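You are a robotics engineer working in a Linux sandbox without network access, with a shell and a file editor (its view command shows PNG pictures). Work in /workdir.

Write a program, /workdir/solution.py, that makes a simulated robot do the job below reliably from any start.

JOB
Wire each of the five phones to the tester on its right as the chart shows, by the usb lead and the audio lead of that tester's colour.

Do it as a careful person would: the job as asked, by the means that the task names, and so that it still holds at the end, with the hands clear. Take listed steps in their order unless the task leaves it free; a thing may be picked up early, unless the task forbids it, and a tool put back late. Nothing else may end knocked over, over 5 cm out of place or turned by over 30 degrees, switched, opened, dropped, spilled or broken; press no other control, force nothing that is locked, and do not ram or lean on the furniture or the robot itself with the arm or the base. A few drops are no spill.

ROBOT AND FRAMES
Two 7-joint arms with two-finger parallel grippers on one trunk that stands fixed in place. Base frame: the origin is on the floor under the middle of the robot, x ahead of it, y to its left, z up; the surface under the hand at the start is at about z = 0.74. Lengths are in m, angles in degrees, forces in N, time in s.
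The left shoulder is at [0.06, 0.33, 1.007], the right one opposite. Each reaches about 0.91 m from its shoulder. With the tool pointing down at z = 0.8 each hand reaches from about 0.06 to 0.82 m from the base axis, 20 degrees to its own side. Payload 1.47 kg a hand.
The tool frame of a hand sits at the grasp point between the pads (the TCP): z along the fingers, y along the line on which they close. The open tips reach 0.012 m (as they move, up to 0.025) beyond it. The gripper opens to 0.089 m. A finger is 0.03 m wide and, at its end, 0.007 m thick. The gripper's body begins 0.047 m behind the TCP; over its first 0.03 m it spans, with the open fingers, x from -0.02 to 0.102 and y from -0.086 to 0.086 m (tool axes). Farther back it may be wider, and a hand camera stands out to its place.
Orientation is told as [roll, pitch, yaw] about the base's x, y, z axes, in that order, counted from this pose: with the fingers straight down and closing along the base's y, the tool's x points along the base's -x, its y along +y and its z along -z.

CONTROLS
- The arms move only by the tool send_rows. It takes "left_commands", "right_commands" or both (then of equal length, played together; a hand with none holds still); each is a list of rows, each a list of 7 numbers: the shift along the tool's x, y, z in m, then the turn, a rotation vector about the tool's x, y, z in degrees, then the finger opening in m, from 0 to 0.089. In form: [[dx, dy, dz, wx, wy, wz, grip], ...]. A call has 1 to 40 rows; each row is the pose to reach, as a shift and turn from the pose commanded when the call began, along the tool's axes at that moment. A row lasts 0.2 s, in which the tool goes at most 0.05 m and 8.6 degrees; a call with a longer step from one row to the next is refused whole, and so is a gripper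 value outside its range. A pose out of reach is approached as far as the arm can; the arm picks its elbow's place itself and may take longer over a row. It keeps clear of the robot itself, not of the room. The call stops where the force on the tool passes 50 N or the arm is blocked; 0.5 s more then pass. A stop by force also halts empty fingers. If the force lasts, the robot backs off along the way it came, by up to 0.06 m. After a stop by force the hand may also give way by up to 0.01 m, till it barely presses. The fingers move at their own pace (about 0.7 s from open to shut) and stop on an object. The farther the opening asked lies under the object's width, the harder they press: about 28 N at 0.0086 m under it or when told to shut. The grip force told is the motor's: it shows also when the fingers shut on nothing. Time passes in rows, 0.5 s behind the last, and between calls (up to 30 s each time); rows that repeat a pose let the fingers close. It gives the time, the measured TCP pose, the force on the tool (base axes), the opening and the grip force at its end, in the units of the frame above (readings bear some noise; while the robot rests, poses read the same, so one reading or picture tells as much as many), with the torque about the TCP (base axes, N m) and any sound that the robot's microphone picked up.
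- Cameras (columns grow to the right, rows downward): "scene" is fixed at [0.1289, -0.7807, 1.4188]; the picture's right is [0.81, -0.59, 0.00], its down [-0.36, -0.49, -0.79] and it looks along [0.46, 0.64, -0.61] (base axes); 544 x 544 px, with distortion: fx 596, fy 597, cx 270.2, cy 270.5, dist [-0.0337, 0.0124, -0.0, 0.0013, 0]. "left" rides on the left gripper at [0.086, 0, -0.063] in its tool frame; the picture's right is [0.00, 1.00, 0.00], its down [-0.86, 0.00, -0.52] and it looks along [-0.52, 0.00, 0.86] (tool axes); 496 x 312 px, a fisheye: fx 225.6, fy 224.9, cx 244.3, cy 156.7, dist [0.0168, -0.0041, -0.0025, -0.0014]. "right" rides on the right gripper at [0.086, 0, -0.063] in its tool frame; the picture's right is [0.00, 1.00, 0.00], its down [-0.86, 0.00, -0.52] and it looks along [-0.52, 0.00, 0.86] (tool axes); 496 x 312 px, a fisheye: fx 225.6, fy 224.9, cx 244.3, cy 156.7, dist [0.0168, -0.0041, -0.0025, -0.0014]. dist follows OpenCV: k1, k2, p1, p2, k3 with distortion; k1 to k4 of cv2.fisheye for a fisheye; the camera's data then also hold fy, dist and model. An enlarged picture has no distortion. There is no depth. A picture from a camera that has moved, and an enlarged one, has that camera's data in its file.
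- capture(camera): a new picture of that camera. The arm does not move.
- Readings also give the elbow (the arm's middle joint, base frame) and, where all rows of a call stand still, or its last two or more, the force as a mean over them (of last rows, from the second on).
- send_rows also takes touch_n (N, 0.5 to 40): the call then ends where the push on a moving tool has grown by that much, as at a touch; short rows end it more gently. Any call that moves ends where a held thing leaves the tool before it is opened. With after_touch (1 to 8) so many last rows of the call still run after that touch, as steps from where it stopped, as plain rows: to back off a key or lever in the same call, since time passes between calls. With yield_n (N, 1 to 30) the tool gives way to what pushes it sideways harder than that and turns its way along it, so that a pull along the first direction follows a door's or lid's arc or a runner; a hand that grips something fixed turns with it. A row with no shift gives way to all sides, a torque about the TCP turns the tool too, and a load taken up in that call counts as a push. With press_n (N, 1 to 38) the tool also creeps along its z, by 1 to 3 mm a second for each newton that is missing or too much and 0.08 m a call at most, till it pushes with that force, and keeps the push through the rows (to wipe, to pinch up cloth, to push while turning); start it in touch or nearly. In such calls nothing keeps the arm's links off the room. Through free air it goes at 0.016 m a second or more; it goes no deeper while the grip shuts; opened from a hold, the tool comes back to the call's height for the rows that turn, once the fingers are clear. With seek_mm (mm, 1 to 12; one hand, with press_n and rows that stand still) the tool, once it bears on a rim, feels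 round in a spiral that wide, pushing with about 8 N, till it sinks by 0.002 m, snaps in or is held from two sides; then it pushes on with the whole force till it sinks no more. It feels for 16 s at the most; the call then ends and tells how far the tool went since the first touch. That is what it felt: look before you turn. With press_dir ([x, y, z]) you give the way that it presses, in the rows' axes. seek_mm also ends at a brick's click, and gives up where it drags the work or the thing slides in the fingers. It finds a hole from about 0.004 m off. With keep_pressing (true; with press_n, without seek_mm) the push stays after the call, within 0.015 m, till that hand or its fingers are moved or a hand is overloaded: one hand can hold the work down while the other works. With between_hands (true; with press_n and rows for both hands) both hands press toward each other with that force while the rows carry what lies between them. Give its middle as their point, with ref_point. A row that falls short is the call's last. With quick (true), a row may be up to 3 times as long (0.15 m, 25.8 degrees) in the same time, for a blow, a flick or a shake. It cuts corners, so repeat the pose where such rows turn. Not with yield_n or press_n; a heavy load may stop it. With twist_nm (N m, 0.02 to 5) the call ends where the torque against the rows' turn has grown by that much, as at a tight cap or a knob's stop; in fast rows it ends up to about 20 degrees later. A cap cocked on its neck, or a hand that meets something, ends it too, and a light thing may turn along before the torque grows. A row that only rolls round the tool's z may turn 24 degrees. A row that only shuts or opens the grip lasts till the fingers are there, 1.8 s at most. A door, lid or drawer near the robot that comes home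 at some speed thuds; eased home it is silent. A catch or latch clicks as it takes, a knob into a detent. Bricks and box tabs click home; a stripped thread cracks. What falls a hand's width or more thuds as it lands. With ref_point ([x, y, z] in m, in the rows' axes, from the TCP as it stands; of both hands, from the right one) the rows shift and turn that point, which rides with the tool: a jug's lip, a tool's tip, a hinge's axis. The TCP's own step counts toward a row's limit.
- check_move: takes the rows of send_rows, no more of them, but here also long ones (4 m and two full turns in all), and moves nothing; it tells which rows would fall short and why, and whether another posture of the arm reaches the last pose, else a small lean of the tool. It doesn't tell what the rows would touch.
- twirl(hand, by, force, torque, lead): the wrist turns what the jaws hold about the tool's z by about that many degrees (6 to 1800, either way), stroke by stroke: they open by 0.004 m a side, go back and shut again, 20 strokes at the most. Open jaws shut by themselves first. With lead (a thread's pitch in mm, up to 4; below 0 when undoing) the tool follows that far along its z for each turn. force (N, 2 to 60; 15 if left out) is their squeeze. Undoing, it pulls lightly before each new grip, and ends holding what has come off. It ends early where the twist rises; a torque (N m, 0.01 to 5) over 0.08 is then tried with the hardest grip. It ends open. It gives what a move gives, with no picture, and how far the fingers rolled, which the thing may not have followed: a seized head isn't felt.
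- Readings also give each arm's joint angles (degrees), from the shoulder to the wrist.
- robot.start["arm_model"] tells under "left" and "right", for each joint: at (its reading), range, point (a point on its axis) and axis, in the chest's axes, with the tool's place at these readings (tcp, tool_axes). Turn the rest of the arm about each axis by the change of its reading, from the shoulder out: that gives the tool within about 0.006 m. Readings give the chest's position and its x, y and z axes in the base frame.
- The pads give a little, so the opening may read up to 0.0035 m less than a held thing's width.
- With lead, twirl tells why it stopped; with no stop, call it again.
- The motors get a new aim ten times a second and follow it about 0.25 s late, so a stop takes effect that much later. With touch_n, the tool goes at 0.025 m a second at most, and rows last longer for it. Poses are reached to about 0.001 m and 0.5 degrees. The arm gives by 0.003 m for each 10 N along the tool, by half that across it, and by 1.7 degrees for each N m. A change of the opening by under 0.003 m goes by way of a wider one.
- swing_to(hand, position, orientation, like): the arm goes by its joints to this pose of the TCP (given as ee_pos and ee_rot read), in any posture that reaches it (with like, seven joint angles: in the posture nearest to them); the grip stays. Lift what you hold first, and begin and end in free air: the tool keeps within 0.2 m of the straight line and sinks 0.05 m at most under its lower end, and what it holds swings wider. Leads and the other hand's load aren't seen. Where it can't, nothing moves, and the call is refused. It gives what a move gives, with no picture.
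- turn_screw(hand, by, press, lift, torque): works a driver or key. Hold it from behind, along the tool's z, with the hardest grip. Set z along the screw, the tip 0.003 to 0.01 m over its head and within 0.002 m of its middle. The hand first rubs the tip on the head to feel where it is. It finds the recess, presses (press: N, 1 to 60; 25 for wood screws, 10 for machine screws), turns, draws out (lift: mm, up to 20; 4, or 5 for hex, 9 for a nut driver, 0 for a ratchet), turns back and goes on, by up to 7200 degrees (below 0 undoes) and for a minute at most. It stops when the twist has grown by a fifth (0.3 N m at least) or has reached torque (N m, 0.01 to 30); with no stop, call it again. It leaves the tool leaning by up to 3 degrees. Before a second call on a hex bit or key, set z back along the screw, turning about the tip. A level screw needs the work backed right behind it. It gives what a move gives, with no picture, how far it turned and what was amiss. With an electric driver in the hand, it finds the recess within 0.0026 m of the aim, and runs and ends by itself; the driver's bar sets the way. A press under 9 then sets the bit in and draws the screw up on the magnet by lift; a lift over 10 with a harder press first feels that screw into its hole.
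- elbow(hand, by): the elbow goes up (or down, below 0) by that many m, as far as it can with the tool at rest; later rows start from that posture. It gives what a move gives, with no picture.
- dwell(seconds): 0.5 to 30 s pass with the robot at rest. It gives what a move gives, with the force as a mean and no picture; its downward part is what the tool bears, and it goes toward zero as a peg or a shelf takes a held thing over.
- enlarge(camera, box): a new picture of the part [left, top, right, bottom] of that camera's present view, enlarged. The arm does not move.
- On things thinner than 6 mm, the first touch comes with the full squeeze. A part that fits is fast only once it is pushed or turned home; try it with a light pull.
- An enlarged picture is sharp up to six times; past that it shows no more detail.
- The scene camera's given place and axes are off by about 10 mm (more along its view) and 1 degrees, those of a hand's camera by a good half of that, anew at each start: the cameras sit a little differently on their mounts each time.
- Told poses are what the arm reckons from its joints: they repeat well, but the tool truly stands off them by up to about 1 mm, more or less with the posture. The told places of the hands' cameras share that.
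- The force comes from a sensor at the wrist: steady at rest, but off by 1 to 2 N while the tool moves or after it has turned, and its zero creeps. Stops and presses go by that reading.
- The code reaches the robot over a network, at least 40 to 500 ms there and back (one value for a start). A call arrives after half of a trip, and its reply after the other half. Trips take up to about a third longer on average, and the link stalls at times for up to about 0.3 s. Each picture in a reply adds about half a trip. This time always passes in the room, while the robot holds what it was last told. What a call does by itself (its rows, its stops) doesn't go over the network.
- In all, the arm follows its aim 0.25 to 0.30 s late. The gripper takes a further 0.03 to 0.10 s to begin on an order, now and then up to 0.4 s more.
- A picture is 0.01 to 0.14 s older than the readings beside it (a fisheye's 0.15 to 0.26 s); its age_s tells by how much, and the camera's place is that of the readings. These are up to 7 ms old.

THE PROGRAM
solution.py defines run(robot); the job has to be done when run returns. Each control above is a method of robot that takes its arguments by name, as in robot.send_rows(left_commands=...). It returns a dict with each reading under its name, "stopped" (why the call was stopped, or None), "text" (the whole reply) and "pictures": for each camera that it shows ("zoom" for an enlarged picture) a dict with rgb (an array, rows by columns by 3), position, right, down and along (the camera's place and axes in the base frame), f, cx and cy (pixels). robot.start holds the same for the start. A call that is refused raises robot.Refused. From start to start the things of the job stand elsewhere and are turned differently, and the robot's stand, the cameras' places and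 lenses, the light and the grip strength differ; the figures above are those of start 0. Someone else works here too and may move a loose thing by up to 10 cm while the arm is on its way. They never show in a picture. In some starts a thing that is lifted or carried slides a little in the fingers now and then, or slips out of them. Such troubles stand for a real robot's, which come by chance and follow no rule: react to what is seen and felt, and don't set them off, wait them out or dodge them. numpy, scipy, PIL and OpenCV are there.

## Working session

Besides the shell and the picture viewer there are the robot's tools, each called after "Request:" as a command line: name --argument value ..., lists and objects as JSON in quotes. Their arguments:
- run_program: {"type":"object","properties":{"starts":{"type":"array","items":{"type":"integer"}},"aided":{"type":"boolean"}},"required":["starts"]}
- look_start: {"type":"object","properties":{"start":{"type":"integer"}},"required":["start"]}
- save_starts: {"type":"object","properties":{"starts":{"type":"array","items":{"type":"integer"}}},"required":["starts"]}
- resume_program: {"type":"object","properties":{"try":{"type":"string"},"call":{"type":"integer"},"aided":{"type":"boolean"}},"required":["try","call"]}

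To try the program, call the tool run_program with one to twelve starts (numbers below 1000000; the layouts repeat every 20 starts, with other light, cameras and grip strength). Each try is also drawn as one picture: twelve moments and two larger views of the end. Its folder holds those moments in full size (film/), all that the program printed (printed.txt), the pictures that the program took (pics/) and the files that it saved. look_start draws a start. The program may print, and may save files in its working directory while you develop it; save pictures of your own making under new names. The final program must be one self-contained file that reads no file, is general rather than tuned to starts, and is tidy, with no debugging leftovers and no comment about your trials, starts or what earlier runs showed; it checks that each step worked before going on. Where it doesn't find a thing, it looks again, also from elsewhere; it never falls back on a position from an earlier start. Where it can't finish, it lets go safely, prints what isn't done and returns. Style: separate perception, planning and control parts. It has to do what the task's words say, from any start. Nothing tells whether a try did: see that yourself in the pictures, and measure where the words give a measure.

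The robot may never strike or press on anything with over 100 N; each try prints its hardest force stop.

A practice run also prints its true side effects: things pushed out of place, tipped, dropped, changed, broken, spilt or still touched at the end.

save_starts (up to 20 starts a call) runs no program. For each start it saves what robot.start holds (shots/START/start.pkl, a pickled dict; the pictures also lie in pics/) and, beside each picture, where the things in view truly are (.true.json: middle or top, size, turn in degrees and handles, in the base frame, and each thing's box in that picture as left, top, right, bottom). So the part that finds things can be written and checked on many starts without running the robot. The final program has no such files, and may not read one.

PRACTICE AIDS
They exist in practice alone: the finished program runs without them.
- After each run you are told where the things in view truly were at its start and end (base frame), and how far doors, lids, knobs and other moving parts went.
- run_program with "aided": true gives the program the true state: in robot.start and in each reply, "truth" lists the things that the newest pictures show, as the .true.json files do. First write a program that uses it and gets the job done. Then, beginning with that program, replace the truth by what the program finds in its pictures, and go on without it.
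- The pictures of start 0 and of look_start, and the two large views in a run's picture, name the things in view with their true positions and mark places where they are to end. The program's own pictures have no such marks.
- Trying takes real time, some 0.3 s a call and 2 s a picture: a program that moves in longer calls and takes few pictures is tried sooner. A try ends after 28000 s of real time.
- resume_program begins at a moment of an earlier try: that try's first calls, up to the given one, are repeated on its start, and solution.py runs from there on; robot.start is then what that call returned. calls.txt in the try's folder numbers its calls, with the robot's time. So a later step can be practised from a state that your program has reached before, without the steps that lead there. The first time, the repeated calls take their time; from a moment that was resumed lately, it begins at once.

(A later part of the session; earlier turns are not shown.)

View /workdir/tmp/a.png

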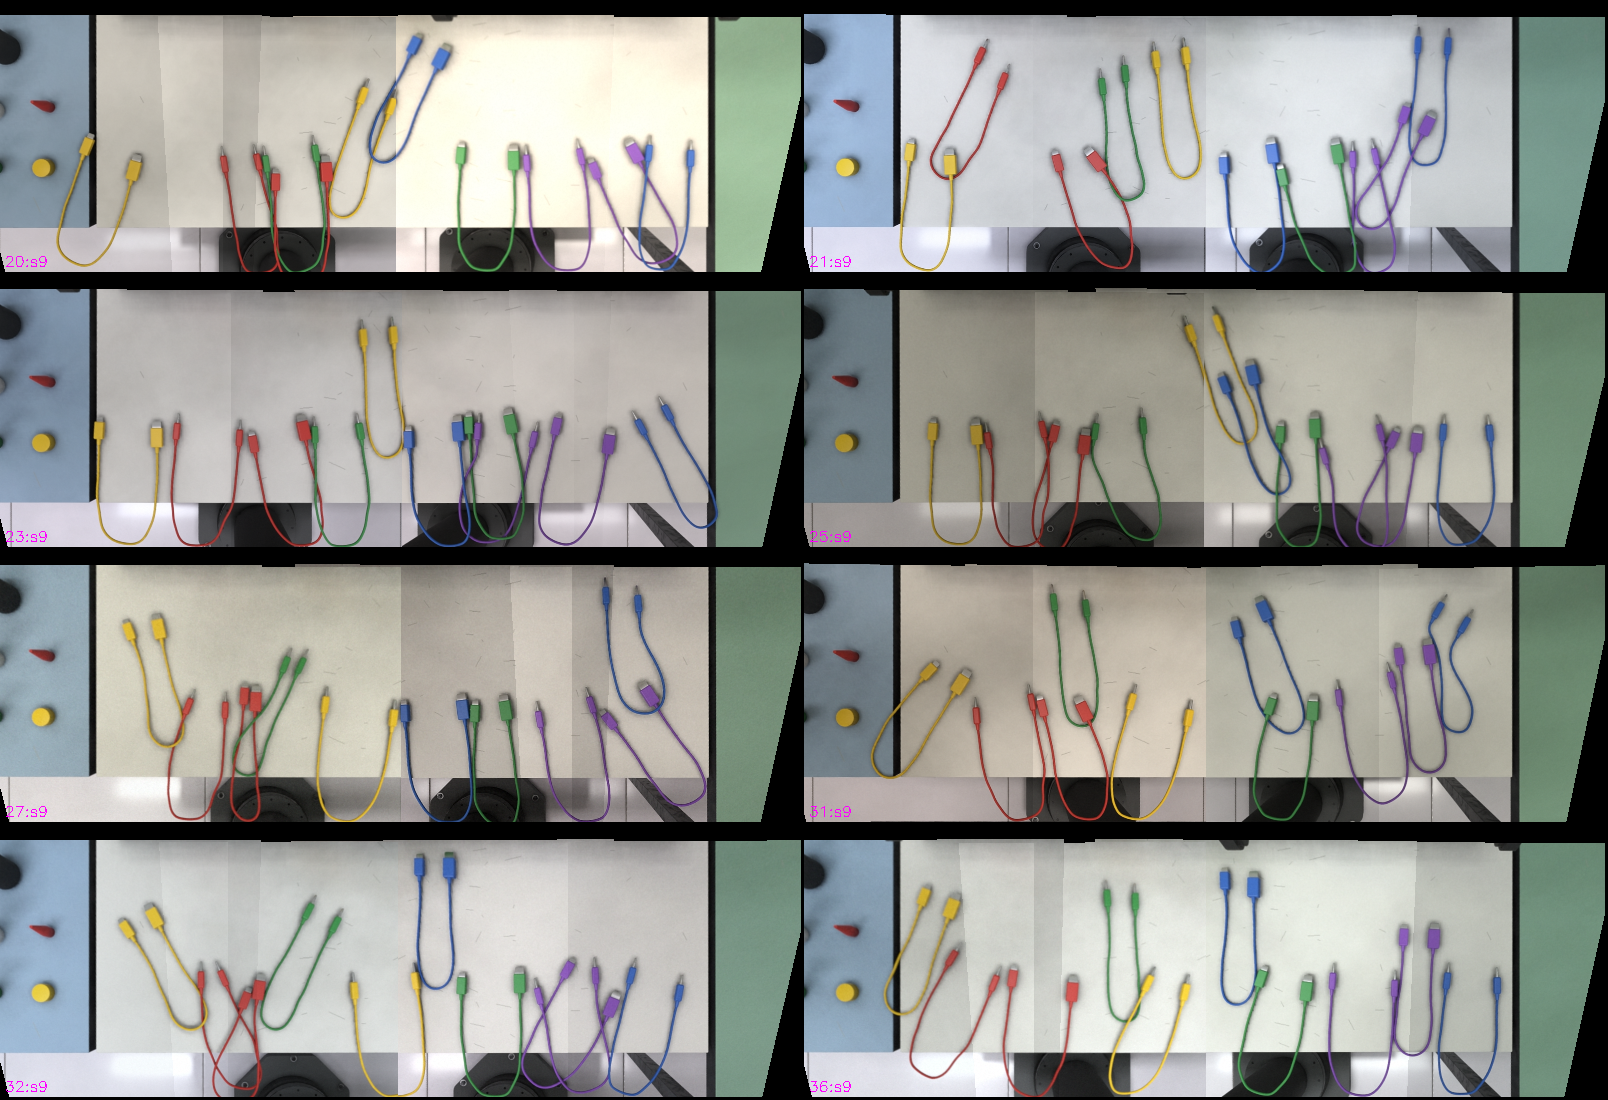

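```bash
cd /workdir && ls && ls dev src && wc -l src/*.py && cat src/00_head.py
```

```text
dev
pics
runs
shots
solution.py
src
src_v1
src_v2
start0
tmp
dev:
an.py
e2.py
e3.py
e4.py
e5.py
e6.py
e7.py
ed.py
geo.py
hl.sh
ik.py
ld.py
main1.py
main8.py
main9.py
mk.sh
mont.py
sh.py
showclose.py
sv.py
t.py
t_cal.py
t_cal2.py
t_held.py
t_per.py
t_plan.py
t_seat.py
t_second.py
t_sleeve.py
tail.py
xlib.py

src:
00_head.py
10_view.py
20_rack.py
30_leads.py
40_plan.py
50_control.py
60_skills.py
  148 src/00_head.py
  124 src/10_view.py
  126 src/20_rack.py
  312 src/30_leads.py
  374 src/40_plan.py
  183 src/50_control.py
  340 src/60_skills.py
 1607 total
"""Wires five phones to their testers with the usb and audio leads of each tester's colour.

Each lead is lifted by its bend, which frees it from the others, and laid down in front of its
station; then its plugs are picked up one by one and pushed home. The file has four parts:
the model of the things, perception, planning and control; run() at the end ties them together.

Lengths are in m and angles in radians. Once the rack of stations is found, all places are told
in its frame: the origin lies on the table under the middle of the sockets' face, the first axis
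points into the sockets, the second to the left and the third up. A place on the table is a
complex number, ahead + 1j * left, so that multiplying by heading(angle) turns it.
"""
from collections import Counter, defaultdict
from dataclasses import dataclass, field, replace
from functools import cached_property, reduce
from itertools import combinations, product

import cv2
import numpy as np
from scipy import ndimage
from scipy.optimize import least_squares
from scipy.spatial.transform import Rotation

# ======================================================================================
# Model: the robot and the things of the job
# ======================================================================================

MM = 0.001
DEG = np.pi / 180
UP = np.array([0.0, 0.0, 1.0])

SIDES = {"left": 1, "right": -1}
TOOL_DOWN = np.diag([-1.0, 1.0, -1.0])
FINGER_REACH = 0.026        # from the TCP to the tips of nearly shut fingers
FINGER_HALF_WIDTH = 0.015
FINGER_THICKNESS = 0.007
WIDE_OPEN = 0.089
NOMINAL_TABLE_Z = 0.74

PAINTS = {"red": (3, 0.68), "yellow": (48, 0.75), "green": (129, 0.52), "blue": (220, 0.66), "purple": (270, 0.54)}
COLOURS = list(PAINTS)      # each paint is told by its hue in degrees and its saturation

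CABLE_LENGTH = 0.32
CABLE_RADIUS = 0.0015
RELIEF_LENGTH = 0.009       # of the sleeve between a plug's body and its cable
SLEEVE_RADIUS = 0.0028
BODY_HEIGHT = 0.0076
EDGE_RADIUS = 0.002         # of a plug's body


@dataclass(frozen=True)
class PlugShape:
    width: float
    length: float
    pin_length: float
    mouth: tuple            # half the width and half the height of its socket's mouth
    held_length: float      # of its outline, as the hand's camera sees it lying level in the fingers
    seated_length: float    # by which its body stands out from the face when it is home


PLUGS = {
    "small": PlugShape(0.0122, 0.0225, 0.007, (0.00475, 0.00185), 0.0242, 0.0225),
    "wide": PlugShape(0.0158, 0.026, 0.009, (0.00655, 0.00285), 0.0285, 0.026),
    "audio": PlugShape(0.0095, 0.0225, 0.014, (0.0023, 0.0023), 0.0231, 0.0211),
}

# For each lead: the device, the kind of plug and the offset to the left of the station's middle.
WIRING = {
    "usb": (("phone", "small", 0.0323), ("tester", "wide", -0.0265)),
    "audio": (("phone", "audio", 0.0584), ("tester", "audio", -0.0584)),
}
SOCKET_HEIGHT = 0.0358
SOCKET_RIM = 0.0007
STATION_PITCH = 0.158
PLATE_FRONT = -0.009        # the rack's base plate stands out in front of the face
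TESTER_OFFSET, TESTER_WIDTH, TESTER_LENGTH, TESTER_TOP = -0.0425, 0.064, 0.115, 0.049


@dataclass(frozen=True)
class Socket:
    colour: str
    lead: str
    device: str
    kind: str
    left: float

    @property
    def key(self):
        return self.colour, self.lead

    @property
    def point(self):
        return above(1j * self.left, SOCKET_HEIGHT)

    def __str__(self):
        return f"{self.colour} {self.lead} lead into the {self.device}"


def sockets_of(colours):
    """All sockets of a rack whose testers have these colours from left to right."""
    return [Socket(colour, lead, device, kind, ((len(colours) - 1) / 2 - index) * STATION_PITCH + offset)
            for index, colour in enumerate(colours)
            for lead, ends in WIRING.items() for device, kind, offset in ends]


@dataclass(frozen=True)
class Frame:
    """A level frame, given by its origin and yaw in the robot's base frame."""
    origin: np.ndarray
    yaw: float = 0.0

    def to_base(self, points):
        return self.origin + np.asarray(points, float) @ turn(yaw=self.yaw).T

    def from_base(self, points):
        return (np.asarray(points, float) - self.origin) @ turn(yaw=self.yaw)


def heading(angle):
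    return np.exp(1j * np.asarray(angle))


def wrap(angle):
    return (angle + np.pi) % (2 * np.pi) - np.pi


def turn(roll=0.0, pitch=0.0, yaw=0.0):
    return Rotation.from_euler("xyz", [roll, pitch, yaw]).as_matrix()


def lattice(aheads, lefts):
    """All places with one of these distances ahead and one of these to the left."""
    return (np.reshape(aheads, (-1, 1)) + 1j * np.asarray(lefts)).ravel()


def rectangle(back, front, half_width):
    """The corners of a rectangle that lies along the first axis."""
    return lattice([back, front], [-half_width, half_width])[[0, 1, 3, 2]]


def above(places, height):
    """The points at that height over places on the table."""
    return np.stack(np.broadcast_arrays(np.real(places), np.imag(places), height), axis=-1)


def under(point):
    return complex(point[0], point[1])
```

```bash
cd /workdir && cat src/40_plan.py
```

```text
# ======================================================================================
# Planning: reach
# ======================================================================================

SHOULDER = np.array([0.06, 0.33, 1.007])
WRIST_HEIGHT = 0.273        # above the finger tips
WRIST_RANGE = (0.25, 0.694)     # of its level distance from the shoulder


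def pose_at(place, height, yaw=0.0, pitch=0.0, roll=0.0):
    return np.array([place.real, place.imag, height, roll, pitch, yaw], float)


def own_yaw(side, yaw):
    """That yaw, counted within the range through which this hand's wrist can turn."""
    middle = SIDES[side] * 115 * DEG
    return middle + wrap(yaw - middle)


@dataclass
class Arm:
    """What one arm can reach near the table."""
    side: str
    frame: Frame

    @property
    def sign(self):
        return SIDES[self.side]

    def outwards(self, place):
        """How far a place lies out to this arm's own side."""
        return self.sign * self.frame.to_base(above(place, 0))[1]

    def reaches(self, places, yaw=0.0, pitch=0.0):
        shoulder = under(self.frame.from_base(SHOULDER * [1, self.sign, 1]))
        distances = np.abs(places + WRIST_HEIGHT * np.sin(pitch) * heading(yaw) - shoulder)
        return (WRIST_RANGE[0] < distances) & (distances < WRIST_RANGE[1])

    def least_turn(self, place):
        """The wrist turns far to its own side, but to the other only this far, and less the farther out it is."""
        return max(-50 + 92 * self.outwards(place), -45) * DEG

    def way_to_hold(self, plug, socket):
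        """The yaw and the pitch at which the hand can take a plug and bring it home, or None."""
        turned, least = self.sign * own_yaw(self.side, plug.yaw), self.least_turn(plug.middle)
        if not least - 15 * DEG < turned < 170 * DEG:
            return None
        yaw = self.sign * max(turned, least)
        return next(((yaw, pitch) for pitch in self.pitches_at(socket) if self.reaches(plug.middle, yaw, pitch)), None)

    def pitches_at(self, socket):
        """The pitches at which the hand reaches a socket, the most upright first."""
        return [pitch for pitch in np.arange(0, -13, -1) * DEG if self.reaches(1j * socket.left - GRASP_BACK, 0, pitch)]


# ======================================================================================
# Planning: grasps
# ======================================================================================

GRASP_BACK = 0.018          # from a plug body's front to the middle of the fingers
OVER_CABLES = 0.003         # a height at which the finger tips pass over cables and still get a plug


@dataclass
class Grasp:
    """Where and how far the finger tips go down, along which way the thing lies between them, and how open they are."""
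    place: complex
    yaw: float
    opening: float
    height: float = None    # None: till they feel the table


class Room:
    """What is in the way on the table: cables, and solid things such as plugs and the rack."""

    def __init__(self, table, seated, leaving=None):
        """The lead that is leaving does not count."""
        grid = self.grid = table.grid
        thin = (table.strengths > 0.4).astype(np.uint8)
        solids = (grid.places.real > PLATE_FRONT).astype(np.uint8)
        for plug in (plug for colour in COLOURS for plug in table.plugs(colour)):
            own = thin[COLOURS.index(plug.colour)]
            grid.paint(own, plug.outline(2.5 * MM), value=0)
            grid.paint(own, [plug.middle, plug.tail], 9 * MM, value=0)
            if not (leaving and plug in leaving.plugs):
                grid.paint(solids, plug.outline())
                grid.paint(solids, plug.pin_outline())
        for path in leaving.paths if leaving else []:
            grid.paint(thin[COLOURS.index(leaving.key[0])], path, 8 * MM, value=0)
        for socket in seated:
            shape = PLUGS[socket.kind]
            grid.paint(solids, 1j * socket.left + rectangle(-shape.length, 0, shape.width / 2))
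            grid.paint(solids, lattice([0, -0.05], [socket.left]), 4 * MM)
        cables = thin.max(axis=0)
        solids |= cv2.morphologyEx(cables, cv2.MORPH_OPEN, disc(grid.cells(4 * MM)))
        self.cables, self.solids = np.float32(cables), np.float32(solids)

    @cached_property
    def distances(self):
        return [cv2.distanceTransform(np.uint8(mask == 0), cv2.DIST_L2, 3) * np.float32(self.grid.cell)
                for mask in (self.solids, self.cables)]

    def crowding(self, places):
        """The cost of laying a plug on these places (last axis), for want of room round it."""
        from_solids, from_cables = (self.grid.read(distances, places).min(axis=-1) for distances in self.distances)
        return 20 * np.square(1 - np.minimum(from_solids / 0.028, 1)) + 4 * np.square(1 - np.minimum(from_cables / 0.016, 1))

    def grasp_round(self, outline, place, yaw, margins):
        """A grasp that leaves margins to the right and left of an outline, and the shares of the
        fingers' way that solid things and cables take up."""
        lefts = ((outline - place) / heading(yaw)).imag
        edges, sides = np.array([lefts.min(), lefts.max()]), np.array([-1, 1])
        opened = edges + sides * margins
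        swept = np.linspace(edges + sides * 1.3 * MM, opened + sides * (FINGER_THICKNESS + MM), 7).ravel()
        swept = place + lattice(np.linspace(-FINGER_HALF_WIDTH, FINGER_HALF_WIDTH, 13), swept) * heading(yaw)
        shares = (np.mean(self.grid.read(mask, swept) > 0.5) for mask in (self.solids, self.cables))
        return Grasp(place + 1j * opened.mean() * heading(yaw), yaw, np.ptp(opened)), *shares


def plug_grasp(plug, yaw, room):
    """The cost and the best grasp of a plug's body at that yaw; the grasp is None if there is no room for any."""
    outline = replace(plug, width=max(plug.width, PLUGS[plug.kind].width)).outline()
    best = np.inf, None
    for back, *margins in product([0, 4 * MM], *[[4.5 * MM, 3 * MM, 1.5 * MM]] * 2):
        grasp, solids, cables = room.grasp_round(outline, plug.at(plug.length / 2 - GRASP_BACK - back), yaw, margins)
        cost = (back + 9 * MM - sum(margins)) / 0.012 + (cables > 0) + 8 * cables
        if not solids and cost < best[0]:
            best = cost, replace(grasp, height=OVER_CABLES if cables else None)
    return best


def cable_grasps(path, indices, room):
    """Yields (cost, index, grasp) for grasps at points of a cable's path; their yaws point to its start."""
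    for index, skew in product(indices, np.array([0, -15, 15]) * DEG):
        held = path[max(index - 4, 0):index + 5]
        yaw = np.angle(held[0] - held[-1]) + skew
        outline = np.add.outer(held, 2.5j * MM * heading(yaw) * np.array([-1, 1]))
        grasp, solids, cables = room.grasp_round(outline, path[index], yaw, np.array([2.5 * MM] * 2))
        if not solids:
            yield 2 * abs(skew) + 6 * (cables > 0) + 40 * cables, index, grasp


def is_covered(table, plug):
    """Whether a cable of another colour lies on a plug's body."""
    places = plug.at(lattice(np.linspace(-0.45, 0.45, 12) * plug.length, np.array([-0.15, 0.15]) * plug.width))
    return table.cover(plug.colour, places).max() > 0.5


def crossings_over(table, lead):
    """How many cables of other colours lie across a lead."""
    path = lead.paths[0]
    places = np.interp(np.arange(0, len(path) - 1, 0.25), range(len(path)), path)
    return ndimage.label(table.cover(lead.key[0], places) > 0.5)[1]


# ======================================================================================
# Planning: the next step
# ======================================================================================

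CARRY_HEIGHT = 0.046        # of the finger tips that carry a plug
DRAG_HEIGHT = 0.01          # of the finger tips that drag a cable
LANDING_GAP = 0.081         # between the plugs of a lead that is laid down by its bend
LOOP_REACH = 0.16           # from the face, of a lead that is plugged in
STEPS_PER_LEAD = 14
FAIR_RISK = 6


@dataclass
class PlugIn:
    """Take a loose plug to its socket."""
    arm: Arm
    end: End
    refuge: complex = None  # a free place for it, should it not go in

    @property
    def tag(self):
        return self.end.socket, self.arm.side


@dataclass
class Move:
    """Take a lead by its cable or a plug, and lay it down where it is easier to plug in."""
    arm: Arm
    end: End
    grasp: Grasp
    width: float            # of what is taken
    piece: np.ndarray       # of the lead round the grasp, by which it is found again
    way: list               # of the finger tips
    landing: complex


@dataclass
class Record:
    """What has been tried with one lead."""
    steps: int = 0
    setbacks: Counter = field(default_factory=Counter)  # in plugging in, since it was last moved
    landings: list = field(default_factory=list)
    failed_grasps: list = field(default_factory=list)


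def nearness(places, spots, radius=0.012):
    """About 1 for each of the spots that lies at a place, fading with the distance."""
    return sum(np.exp(-np.abs((places - spot) / radius) ** 2) for spot in spots)


class Planner:
    """Keeps count of what is done and what was tried, and picks the next step from a look at the table."""

    def __init__(self, sockets, frame):
        self.sockets, self.seated = sockets, set()
        self.arms = [Arm(side, frame) for side in SIDES]
        self.records = defaultdict(Record)

    @property
    def open_sockets(self):
        return [socket for socket in self.sockets if socket not in self.seated]

    def note(self, step, worked):
        record = self.records[step.end.socket.key]
        record.steps += 1
        if isinstance(step, PlugIn) and worked:
            self.seated.add(step.end.socket)
        elif isinstance(step, PlugIn):
            record.setbacks[step.tag] += 1
        elif worked:
            record.landings.append(step.landing)
            record.setbacks.clear()
        else:
            record.failed_grasps.append(step.grasp.place)

    def next_step(self, table):
        """The most promising step, or None. Leads are plugged in from where they lie while that is safe,
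        those that are half done first; only then are leads moved."""
        leads = [lead for colour in COLOURS for lead in table.leads(colour, self.sockets, self.seated) if lead.paths]
        room, offers = Room(table, self.seated), []
        for lead in (lead for lead in leads if self.records[lead.key].steps < STEPS_PER_LEAD):
            own = list(self.plug_ins(table, room, lead))
            if min((risk for risk, _ in own), default=np.inf) > FAIR_RISK:
                own += self.moves(table, room, lead)
            urgency = 4 * (len(lead.ends) == 1) - self.harm_to_others(lead, leads)
            offers += [(risk - urgency, step, lead) for risk, step in own]
        log('leads', [(l.key[0][0] + l.key[1][0], [e.plug and (cmm(e.plug.middle), round(e.plug.yaw / DEG)) for e in l.ends]) for l in leads if self.records[l.key].steps or not l.whole])  #DBG
        log('offers', ' '.join('%s%s:%.1f' % (type(s).__name__[0], short(s), c) for c, s, _ in sorted(offers, key=lambda o: o[0])[:14]))  #DBG
        if not offers:
            return None
        _, step, lead = min(offers, key=lambda offer: offer[0])
        if isinstance(step, PlugIn):
            places, costs = self.landings_of_end(lead, step.end, Room(table, self.seated, lead))
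            step.refuge = places[np.argmin(costs + 100 * ~step.arm.reaches(places))]
        return step

    def station_of(self, lead):
        return 1j * np.mean([socket.left for socket in self.sockets if socket.key == lead.key])

    def harm_to_others(self, lead, leads):
        """The cost of the loose plugs that a lead's loop may come to lie on. It trails to where the lead is now."""
        if len(lead.ends) == 1:
            return 0
        station = self.station_of(lead)
        way = np.angle(lead.paths[0].mean() - 0.05 - station)
        plugs = np.array([plug.middle for other in leads if other is not lead for plug in other.plugs], complex)
        offsets = (plugs - station) / heading(way)
        half_width = 0.07 if lead.key[1] == "audio" else 0.045
        inside = np.minimum(half_width - np.abs(offsets.imag), LOOP_REACH - offsets.real)
        usb_waits = lead.key[1] == "audio" and any(other.key == (lead.key[0], "usb") for other in leads)
        return np.sum(1 + np.tanh(inside / 0.015)) + usb_waits

    # ---- Plugging in

    def plug_ins(self, table, room, lead):
        """Yields (risk, step) for the ways to plug in an end of a lead from where it lies."""
        record = self.records[lead.key]
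        for end, arm in product(lead.ends, self.arms):
            hold = end.plug and arm.way_to_hold(end.plug, end.socket)
            risk, grasp = plug_grasp(end.plug, hold[0], room) if hold else (0, None)
            if grasp is None:
                continue
            step = PlugIn(arm, end)
            risk += (8 * is_covered(table, end.plug) + 3.5 * record.setbacks[step.tag] - 6 * hold[1]
                     + 4 * abs(wrap(hold[0] - end.plug.yaw)) + 5 * max(-arm.outwards(1j * end.socket.left), 0))
            for other in (other for other in lead.ends if other is not end):
                risk += self.risk_to_other_end(table, room, end, other) + 1.2 * crossings_over(table, lead)
            yield risk, step

    @staticmethod
    def risk_to_other_end(table, room, end, other):
        """The other plug stays where it is and turns about; it must be easy to take afterwards."""
        if other.plug is None:
            return 10
        plugs = [plug for colour in COLOURS for plug in table.plugs(colour) if plug not in (end.plug, other.plug)]
        start = end.plug.middle
        way = 1j * end.socket.left - 0.06 - start
        share = np.clip(((other.plug.middle - start) / way).real, 0, 1)
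        passes_it = share > 0 and (way.imag > 0) == (other.plug.middle.imag > start.imag) and abs(way.imag) > 0.02
        return (min(plug_grasp(other.plug, other.plug.yaw, room)[0], 9) / 1.5 + 7 * is_covered(table, other.plug)
                + 4 * nearness(other.plug.middle, [plug.middle for plug in plugs], 0.03) + 3 * passes_it)

    # ---- Moving a lead

    def moves(self, table, room, lead):
        """Lists (cost, step) for the ways to make a lead easier to plug in."""
        record, cleared = self.records[lead.key], Room(table, self.seated, lead)
        offers = [offer for end in lead.ends if end.path is not None for offer in self.shifts(table, room, cleared, lead, end)]
        if len(lead.ends) == 2:
            offers += self.relays(room, cleared, lead)
        return [(cost + 3 * len(record.landings) + 5 * nearness(step.grasp.place, record.failed_grasps), step)
                for cost, step in offers]

    def landings(self, lead, aim, cleared, plug_lefts):
        """Places round an aim, and the cost of laying plugs down at these offsets from each."""
        places = lattice(np.arange(-0.17, -0.054, 0.005), aim.imag + np.arange(-0.12, 0.121, 0.004))
        costs = np.abs((places - aim) / 0.09) ** 2 + 3 * nearness(places, self.records[lead.key].landings)
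        for left in plug_lefts:
            costs += cleared.crowding(places[:, None] + lattice(np.arange(-0.024, 0.021, 0.004), [left]))
        return places, costs

    def landings_of_end(self, lead, end, cleared):
        """The same for one plug, which should lie before its socket and away from its lead's other plug."""
        places, costs = self.landings(lead, 1j * end.socket.left - 0.08, cleared, [0])
        return places, costs + 20 * nearness(places, [plug.middle for plug in lead.plugs if plug is not end.plug], 0.03)

    def shifts(self, table, room, cleared, lead, end):
        """Yields (cost, step) for laying one end down so that it points at the rack. It is held by
        the plug, or else by the cable behind it, and then first drawn out backwards."""
        plug = end.plug
        grasps = [(7 + cost + 0.25 * index, grasp, 2 * CABLE_RADIUS, 0.02 + index * TRACE_STEP, end.path[max(index - 8, 0):index + 9])
                  for cost, index, grasp in cable_grasps(end.path, range(2, 24), room)]
        if plug and not is_covered(table, plug):
            cost, grasp = plug_grasp(plug, plug.yaw, room)
            if grasp:
                piece = np.append(np.linspace(plug.middle, plug.tail, 5), end.path[1:6])
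                grasps.append((4 + cost, grasp, PLUGS[plug.kind].width, abs(plug.middle - grasp.place), piece))

        places, costs = self.landings_of_end(lead, end, cleared)
        costs += 4 * (len(lead.ends) == 2)
        for (cost, grasp, width, to_plug, piece), arm in product(grasps, self.arms):
            fair = costs + np.where(arm.reaches(places - to_plug), np.abs(places - to_plug - grasp.place) / 0.1, np.inf)
            if arm.reaches(grasp.place) and fair.min() < np.inf:
                landing, yaw = places[fair.argmin()], wrap(grasp.yaw)
                last_yaw = 0.0 if arm.sign * yaw > arm.least_turn(grasp.place) else arm.sign * np.pi
                by_plug = width > 2 * CABLE_RADIUS
                height, drawn = (CARRY_HEIGHT, 0) if by_plug else (DRAG_HEIGHT, 0.03)
                way = [pose_at(grasp.place - drawn * heading(yaw), height, yaw + last_yaw), pose_at(landing - to_plug, height, last_yaw)]
                yield cost + fair.min() / 2, Move(arm, end, replace(grasp, yaw=yaw + last_yaw), width, piece, way, landing)

    def relays(self, room, cleared, lead):
        """Yields (cost, step) for lifting a lead by its very middle, which frees it from the others,
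        and laying it down on top of them. Lifted elsewhere, it would kink."""
        end = next(end for end in lead.ends if end.path is not None)
        path = end.path
        middle = (len(path) - 1) / 2 if lead.whole else CABLE_LENGTH / 2 / TRACE_STEP
        places, costs = self.landings(lead, self.station_of(lead) - 0.07, cleared, [LANDING_GAP / 2, -LANDING_GAP / 2])
        quarter = np.linspace(0, np.pi / 2, 7)
        for (cost, index, grasp), arm in product(cable_grasps(path, range(int(middle) - 1, int(middle) + 3), room), self.arms):
            hang = (middle + abs(index - middle)) * TRACE_STEP + 0.015
            touch_downs = places + 0.019
            fair = np.where(arm.reaches(touch_downs - hang) & arm.reaches(touch_downs) & (touch_downs.real - hang > -0.29), costs, np.inf)
            if not arm.reaches(grasp.place) or fair.min() == np.inf:
                continue
            touch_down = touch_downs[fair.argmin()]
            plugs = np.mean([plug.middle for plug in lead.plugs])
            lift_off = complex(np.clip(plugs.real, -0.22, -0.2), plugs.imag)
            inside = path[max(index - 16, 0):index + 17].mean() - grasp.place
            yaw = arm.sign * (15 * DEG + (arm.sign * grasp.yaw - 15 * DEG) % np.pi)
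            last_yaw = own_yaw(arm.side, -np.copysign(np.pi / 2, (inside / heading(yaw)).imag))
            if arm.sign * last_yaw < 0:
                continue
            way = [*(pose_at(lift_off + (grasp.place - lift_off) * np.cos(angle), hang * np.sin(angle), yaw) for angle in quarter[1:]),
                   pose_at(lift_off, 1.25 * hang, yaw), pose_at(touch_down, 1.25 * hang, last_yaw),
                   *(pose_at(touch_down - hang * np.sin(angle), max(hang * np.cos(angle), 0.012), last_yaw) for angle in quarter)]
            step = Move(arm, end, replace(grasp, yaw=yaw), 2 * CABLE_RADIUS, path[max(index - 8, 0):index + 9], way, touch_down - 0.019)
            yield 7 + cost + abs(index - middle) + 3 * (not lead.whole) + fair.min() / 2, step
```

```bash
cd /workdir && cat src/60_skills.py
```

```text
# ======================================================================================
# Control: the steps of the job
# ======================================================================================

TOUCH_FORCE, SNAG_FORCE, PUSH_FORCE = 4, 6, 16
READY_GAP = 0.046           # between the face and a plug that is being aimed
DEEPEST_SAG = 0.014         # of a cable that lies beyond the table's edge
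STEEPEST_PITCH = -27 * DEG  # of a hand before a socket
ROUNDS = 90

# For the pictures in which the rack is sought: ahead and aside of the robot, height, and pitch in degrees.
SEARCH_POSES = [(0.44, 0.25, 0.29, -10), (0.36, 0.16, 0.33, -20), (0.48, 0.32, 0.30, -10)]
# For the pictures that calibrate a hand's camera: station, distance, height, then yaw, pitch and roll in degrees.
CALIBRATION_POSES = [(1, 0.17, 0.17, 0, -10, 0), (1, 0.07, 0.07, -15, -5, 0), (1, 0.07, 0.07, 45, -5, 0),
                     (1, 0.07, 0.07, 0, -10, 18), (1, 0.07, 0.07, 0, -10, -18), (1, 0.07, 0.07, 0, -32, 0),
                     (2, 0.07, 0.06, 0, 0, 0), (1, 0.07, 0.06, 0, 0, 0)]
# For the pictures of the table: the left hand's place, height and pitch in degrees, and how far aside it looks.
SURVEY_POSES = [(-0.14 + 0.24j, 0.28, 15, (0.12, 0.37)), (-0.17 + 0.29j, 0.30, 10, (0.15, 0.46)),
                (-0.10 + 0.20j, 0.30, 20, (0.10, 0.40))]
# For the pictures of a wired station: the hand's offset from it, and how far a plug that is home may seem to stand out.
SEAT_CHECKS = [(-0.02, 1.2 * MM), (-0.04 + 0.03j, 1.6 * MM), (-0.03 - 0.02j, 2.2 * MM)]


class Worker:
    """Carries out the steps that the planner picks, and checks each of them."""

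    def __init__(self, robot):
        self.body = Body(robot)
        self.hands = list(self.body.hands.values())
        self.planner = None

    # ---- Getting one's bearings

    def set_up(self):
        """Finds the rack and calibrates the hands' cameras on its sockets, from one place or another."""
        views = []
        for ahead, aside, height, pitch in SEARCH_POSES:
            for hand in self.hands:
                hand.use_frame(Frame(NOMINAL_TABLE_Z * UP), np.zeros(6))
                hand.opening = WIDE_OPEN
            self.rise({hand: pose_at(complex(ahead, hand.sign * aside), height, pitch=pitch * DEG) for hand in self.hands})
            views += [hand.look() for hand in self.hands]
            found = find_rack(views) or find_rack(views[-2:])
            log('rack', found)  #DBG
            if found and self.calibrate_on(*found):
                return
        raise Setback("the rack of stations is not to be seen")

    def calibrate_on(self, rack, colours):
        sockets, shots = sockets_of(colours), []
        for hand in self.hands:
            hand.use_frame(rack, hand.mount_error)
        for station, distance, height, *angles in CALIBRATION_POSES:
            yaw, pitch, roll = np.radians(angles)
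            middles = {hand: 1j * hand.sign * station * STATION_PITCH for hand in self.hands}
            self.body.travel({hand: pose_at(middle - distance * heading(hand.sign * yaw), height,
                                            hand.sign * yaw, pitch, hand.sign * roll) for hand, middle in middles.items()})
            shots += [(hand.side, hand.look_at(above(middle + np.array([-0.08j, 0.08j]), SOCKET_HEIGHT)).picture,
                       [socket for socket in sockets if abs(socket.left - middle.imag) < 0.07])
                      for hand, middle in middles.items()]
        fitted = calibrate(rack, shots)
        log('cal', fitted and [(f.origin, round(f.yaw / DEG, 2), e) for f, e in fitted.values()])  #DBG
        save('cal', (rack, shots, fitted))  #DBG
        if fitted:
            self.planner = Planner(sockets, fitted["left"][0])
            for hand in self.hands:
                hand.use_frame(*fitted[hand.side])
        return bool(fitted)

    # ---- Looking and getting about

    def rise(self, goals):
        """Takes the hands to poses high over the table, where the arms can be put in order."""
        for hand in self.hands:
            if hand.pose[2] > 0.24:
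                hand.mend_posture()
        self.body.travel(goals)

    def approach(self, hand, goal):
        """Brings one empty hand to its work while the other gets out of its way."""
        other, = (other for other in self.hands if other is not hand)
        goals = {hand: goal}
        if other.sign * (other.pose[1] - goal[1]) < 0.4 or other.pose[2] < 0.2:
            aside = other.frame.from_base([0.42, other.sign * 0.42, 0])
            goals[other] = pose_at(under(aside), 0.3, yaw=other.sign * 20 * DEG)
        if hand not in self.body.travel(goals):
            raise Setback("the hand did not get to its place")

    def survey(self, variant):
        """Looks at the whole table from above, with both hands."""
        place, height, pitch, asides = SURVEY_POSES[variant % len(SURVEY_POSES)]
        for hand in self.hands:
            hand.opening = WIDE_OPEN if hand.pose[2] > 0.055 else hand.opening
        self.body.travel({hand: pose_at(complex(place.real, hand.sign * place.imag), height, pitch=pitch * DEG)
                          for hand in self.hands})
        views = [hand.look_at(above(lattice([-0.37, 0], [hand.sign * aside]), 0)) for hand in self.hands for aside in asides]
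        for hand in self.hands:
            if hand.pose[2] > 0.24:
                hand.mend_posture()
        half_width = max(asides) + 0.19
        save('survey', (views, set(self.planner.seated), half_width))  #DBG
        return Table(views, Grid(complex(-0.41, -half_width), complex(-0.004, half_width), 0.8 * MM))

    def look_closely(self, hand, place, yaw, pitch=0.0, height=BODY_HEIGHT / 2):
        """Hovers over a place with open fingers and looks at what lies there."""
        hand.opening = 0.06
        self.approach(hand, pose_at(place, HOVER_HEIGHT, yaw, pitch))
        view = hand.look_at(above(place + lattice([-0.05, 0.045], [-0.045, 0.045]) * heading(yaw), 0))
        low, high = place - 0.06 - 0.06j, place + 0.06 + 0.06j
        save('close', (view, low, high, height, set(self.planner.seated)))  #DBG
        return Table([view], Grid(low, complex(min(high.real, -0.004), high.imag), 0.4 * MM), height)

    def check_seats(self):
        """Looks at each station from above, and again from elsewhere while a plug looks wrong. One that
        stands out is pushed home; one that is missing no longer counts as seated."""
        for colour in dict.fromkeys(socket.colour for socket in self.planner.sockets):
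            doubtful = [socket for socket in self.planner.seated if socket.colour == colour]
            for offset, limit in SEAT_CHECKS:
                if not doubtful:
                    break
                middle = 1j * np.mean([socket.left for socket in doubtful])
                arm = max(self.planner.arms, key=lambda arm: arm.outwards(middle))
                hand = self.body.hands[arm.side]
                self.approach(hand, pose_at(middle + offset, 0.13))
                view = hand.look_at(above(middle + lattice([-0.04], [-0.08, 0.08]), SOCKET_HEIGHT))
                save('seat', (view, doubtful))  #DBG
                gaps = {socket: seat_gap(view, socket) for socket in doubtful}
                log('gaps', colour, [(s.kind, g and round(g * 1e3, 1)) for s, g in gaps.items()])  #DBG
                doubtful = [socket for socket, gap in gaps.items() if gap is None or gap > limit]
                for socket in (socket for socket in doubtful if gaps[socket]):
                    self.press_home(arm, socket, gaps[socket])
            self.planner.seated -= set(doubtful)

    # ---- Taking and letting go

    def take(self, hand, grasp, pitch=0.0, depth=4 * MM):
        """Goes down round a thing, to the grasp's height or till the fingers feel the table, and shuts
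        them; gives its width."""
        corner = FINGER_HALF_WIDTH * np.sin(abs(pitch))
        heights = 0.02, 0.008, grasp.height or -depth
        near, low, lowest = (pose_at(grasp.place, corner + height, grasp.yaw, pitch) for height in heights)
        hand.opening = grasp.opening
        path = np.vstack([along_legs([hand.pose, raised(near, 0.05), near], speed=0.08), along_legs([near, low], speed=0.04)])
        if self.body.play({hand: path}):
            hand.go(lowest, speed=0.01, smoothing=1, touch_n=TOUCH_FORCE)
        if hand.measured_pose()[2] > corner + 4.5 * MM:
            raise Setback("the fingers did not get down to the table")
        return hand.grip(0.0)

    def carry(self, hand, *waypoints):
        """Moves what a hand holds, gently enough that a snagged cable pulls no plug out."""
        width = hand.width
        if not hand.go(*waypoints, rest=1, touch_n=SNAG_FORCE):
            raise Setback("the lead is caught or has slipped")
        if hand.width < 0.6 * width:
            raise Setback("the lead has slipped")

    def put_down(self, hand):
        """Lowers to the table what a hand holds, opens the fingers and raises them."""
        if hand.width > 0.8 * MM and hand.pose[2] > 5 * MM:
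            hand.go(raised(hand.pose, 2 * MM), touch_n=TOUCH_FORCE)
        self.release(hand)

    def release(self, hand):
        hand.grip(hand.width + 5 * MM, raised(hand.pose, max(hand.pose[2], HOVER_HEIGHT)))

    def let_go(self):
        """Ends whatever the hands were doing; what they hold is put down clear of the rack."""
        for hand in self.hands:
            if hand.opening < hand.width:
                if hand.pose[2] > 0.02 and hand.pose[0] > -0.06:
                    hand.go(advanced(hand.pose, -0.06 - hand.pose[0]), speed=0.04)
                self.put_down(hand)
            elif hand.pose[2] < 0.055:
                hand.go(raised(hand.pose, HOVER_HEIGHT))

    # ---- Moving a lead

    def move(self, step):
        hand, grasp = self.body.hands[step.arm.side], step.grasp
        table = self.look_closely(hand, grasp.place, grasp.yaw, height=CABLE_RADIUS)
        shift = find_cable_again(table, step.end.socket.colour, step.piece)
        log('move', short(step), 'grasp', cmm(grasp.place), round(grasp.yaw / DEG), 'open %.1f' % (grasp.opening * 1000), grasp.height, 'shift', shift is not None and cmm(shift), 'landing', cmm(step.landing))  #DBG
        if shift is None:
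            raise Setback("the lead is no longer where it was")
        width = self.take(hand, replace(grasp, place=grasp.place + shift), depth=DEEPEST_SAG)
        if not 0.27 * step.width < width < step.width + 1.1 * MM:
            raise Setback("the fingers did not get just that lead")
        self.carry(hand, *step.way)
        self.put_down(hand)

    # ---- Plugging in

    def plug_in(self, step):
        hand, socket = self.body.hands[step.arm.side], step.end.socket
        reach = self.take_plug(hand, step)
        ready = advanced(np.append(socket.point - reach, [0, hand.pose[4], 0]), -READY_GAP + 0.1 * hand.pose[4])
        self.carry(hand, raised(hand.pose, CARRY_HEIGHT), raised(ready, CARRY_HEIGHT), ready)
        home = self.aim(hand, socket, reach)
        if home is None or not self.push_home(hand, socket, home):
            hand.go(advanced(hand.pose, ready[0] - hand.pose[0]), speed=0.04)
            self.carry(hand, raised(hand.pose, CARRY_HEIGHT), pose_at(step.refuge - GRASP_BACK / 3, CARRY_HEIGHT, 0, hand.pose[4]))
            raise Setback("the plug did not go in")
        self.release(hand)

    def take_plug(self, hand, step):
        """Finds the plug again and takes it; gives the way from the finger tips to the front of its body."""
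        plug, socket = step.end.plug, step.end.socket
        table = self.look_closely(hand, plug.at(plug.length / 2 - GRASP_BACK), *step.arm.way_to_hold(plug, socket))
        alike = [seen for seen in table.plugs(plug.colour) if seen.unlikeness(socket.kind) < plug.unlikeness(socket.kind) + 2]
        log('close', short(step), 'was', cmm(plug.middle), round(plug.yaw / DEG), [(cmm(p.middle), round(p.yaw / DEG), '%.1fx%.1f m%.2f' % (p.length * 1e3, p.width * 1e3, p.misfit)) for p in table.plugs(plug.colour)])  #DBG
        if not alike:
            raise Setback("the plug is no longer where it was")
        plug = min(alike, key=lambda seen: abs(seen.middle - plug.middle) / 0.01 + seen.unlikeness(socket.kind))
        hold = step.arm.way_to_hold(plug, socket)
        grasp = hold and plug_grasp(plug, hold[0], Room(table, self.planner.seated))[1]
        if not grasp:
            raise Setback("the plug cannot be taken as it lies")
        log('grasp', 'open %.1f' % (grasp.opening * 1000), grasp.height, np.round(np.degrees(hold)))  #DBG
        width = self.take(hand, grasp, hold[1])
        on_its_side = abs(width - BODY_HEIGHT) < 1.1 * MM
        if on_its_side and socket.kind != "audio":
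            self.tip_over(hand, step.refuge, self.planner.records[socket.key].steps)
            raise Setback("the plug lay on its side")
        if not on_its_side and abs(width - PLUGS[socket.kind].width) > 1.1 * MM:
            raise Setback("the fingers did not get just the plug")
        tips, height = hand.measured_pose(), PLUGS[socket.kind].width if on_its_side else BODY_HEIGHT
        return np.array([((plug.front - under(tips)) / heading(plug.yaw)).real, 0, height / 2 - tips[2]])

    def tip_over(self, hand, place, attempt):
        """Lets a plug that is held on its side down aslant, so that it comes to lie flat."""
        aslant = pose_at(place, 0.032, hand.sign * 5 * DEG, roll=(-1) ** attempt * 40 * DEG)
        self.carry(hand, raised(hand.pose, CARRY_HEIGHT), raised(aslant, CARRY_HEIGHT), aslant)
        hand.grip(0.025, pose_at(place, HOVER_HEIGHT))

    def aim(self, hand, socket, reach):
        """Looks at a held plug and its socket; gives the pose at which it will be home and level,
        or None if it is not in the fingers as it should be."""
        pitch = hand.pose[4]
        hand.pose = hand.measured_pose()
        front = hand.pose[:3] + reach
        view = hand.look_at([*above(under(front) + lattice([-0.04], [-0.015, 0.015]), front[2]), socket.point + 0.014 * UP])
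        save('held', (view, None, socket, front))  #DBG
        held = find_held_plug(view, socket, front)
        if held is None:
            return None
        contrast, mouth = find_socket(view, socket, 3 * MM)
        log('held', 'reach', mm(reach), 'plug', mm(held[0] - front), 'droop %.1f' % (held[1] / DEG), 'mouth', contrast > LEAST_CONTRAST and mm(mouth - socket.point))  #DBG
        front, droop = held
        tilt = max(-droop, STEEPEST_PITCH - pitch) if abs(droop) > 2.5 * DEG else 0
        target = above(1j * (mouth[1] if contrast > LEAST_CONTRAST else socket.left), SOCKET_HEIGHT)
        return np.append(target - turn(pitch=tilt) @ (front - hand.pose[:3]), [0, pitch + tilt, 0])

    def push(self, hand, home, *lead_in):
        """Pushes on towards a pose and a little beyond; tells whether the plug snapped in."""
        start = [hand.pose, *lead_in]
        path = along_legs([start[-1], advanced(home, 7 * MM)], 0.01, smoothing=1)
        self.body.play({hand: np.vstack([along_legs(start, 0.025, smoothing=1), path]) if lead_in else path}, touch_n=PUSH_FORCE)
        log('push', self.body.heard("snap"), mm(hand.measured_pose() - home))  #DBG
        return self.body.heard("snap")

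    def seek(self, hand, home):
        """Feels round for the mouth with a plug that bears on the rim; tells whether it snapped in."""
        ahead = tool_frame(hand.pose)[1][0]
        self.body.play({hand: hand.pose[None]}, press_n=PUSH_FORCE, seek_mm=4, press_dir=ahead.tolist())
        hand.pose = hand.measured_pose()
        log('seek', self.body.heard("snap"), mm(hand.measured_pose() - home))  #DBG
        return self.body.heard("snap")

    def push_home(self, hand, socket, home):
        """Pushes the plug in; tells whether it snapped home. One that jams on its way is let go for a moment,
        so that its socket lines it up."""
        shape = PLUGS[socket.kind]
        entered = home[0] - 0.55 * shape.pin_length
        snapped = self.push(hand, home, advanced(home, -shape.pin_length - 5 * MM))
        if not snapped and hand.pose[0] < entered and hand.width > 6 * MM:
            snapped = self.seek(hand, home)
        for _ in range(2):
            if not snapped and hand.pose[0] > entered and hand.width > 6 * MM:
                hand.go(advanced(hand.measured_pose(), -1.5 * MM), smoothing=1)
                hand.grip(hand.width + 3 * MM, np.append(hand.pose[0] - 2 * MM, home[1:]))
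                snapped = hand.grip(0.0) > 6 * MM and self.push(hand, home)
        hand.go(hand.measured_pose(), smoothing=1)
        return snapped

    def press_home(self, arm, socket, gap):
        """Takes a plug that stands out of its socket and pushes it on."""
        hand, pitch = self.body.hands[arm.side], min(arm.pitches_at(socket), key=abs, default=0.0)
        home = pose_at(1j * socket.left - GRASP_BACK - 4 * MM, SOCKET_HEIGHT - 3 * MM, 0, pitch)
        hand.opening = PLUGS[socket.kind].width + 5 * MM
        self.approach(hand, raised(advanced(home, -gap), HOVER_HEIGHT))
        if hand.go(advanced(home, -gap), touch_n=TOUCH_FORCE) and hand.grip(0.0) > 6 * MM:
            self.push(hand, home)
            hand.go(hand.measured_pose(), smoothing=1)
        self.release(hand)

    # ---- The whole job

    def attempt(self, step):
        """Carries out a step; tells whether it worked."""
        try:
            self.move(step) if isinstance(step, Move) else self.plug_in(step)
        except Setback as setback:
            log('SETBACK', short(step), setback)  #DBG
            self.let_go()
            return False
        return True

    def work(self):
        self.set_up()
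        vain_looks = 0
        for _ in range(ROUNDS):
            step = self.planner.next_step(self.survey(vain_looks))
            if step:
                worked = self.attempt(step)
                self.planner.note(step, worked)
            vain_looks = 0 if step else vain_looks + 1
            if not self.planner.open_sockets or vain_looks == len(SURVEY_POSES):
                seated = len(self.planner.seated)
                self.check_seats()
                if len(self.planner.seated) == seated:
                    break

    def withdraw(self):
        self.let_go()
        self.body.travel({hand: pose_at(under(hand.frame.from_base([0.42, hand.sign * 0.28, 0])), 0.3, hand.sign * 10 * DEG)
                          for hand in self.hands})


def run(robot):
    worker = Worker(robot)
    for part in (worker.work, worker.withdraw):
        try:
            part()
        except (Setback, robot.Refused) as trouble:
            print(f"Broke off: {trouble}.")
    if worker.planner is None:
        print("Not done: no lead is plugged in.")
    else:
        print("\n".join(f"Not done: {socket}." for socket in worker.planner.open_sockets) or "All plugs are seated.")
```

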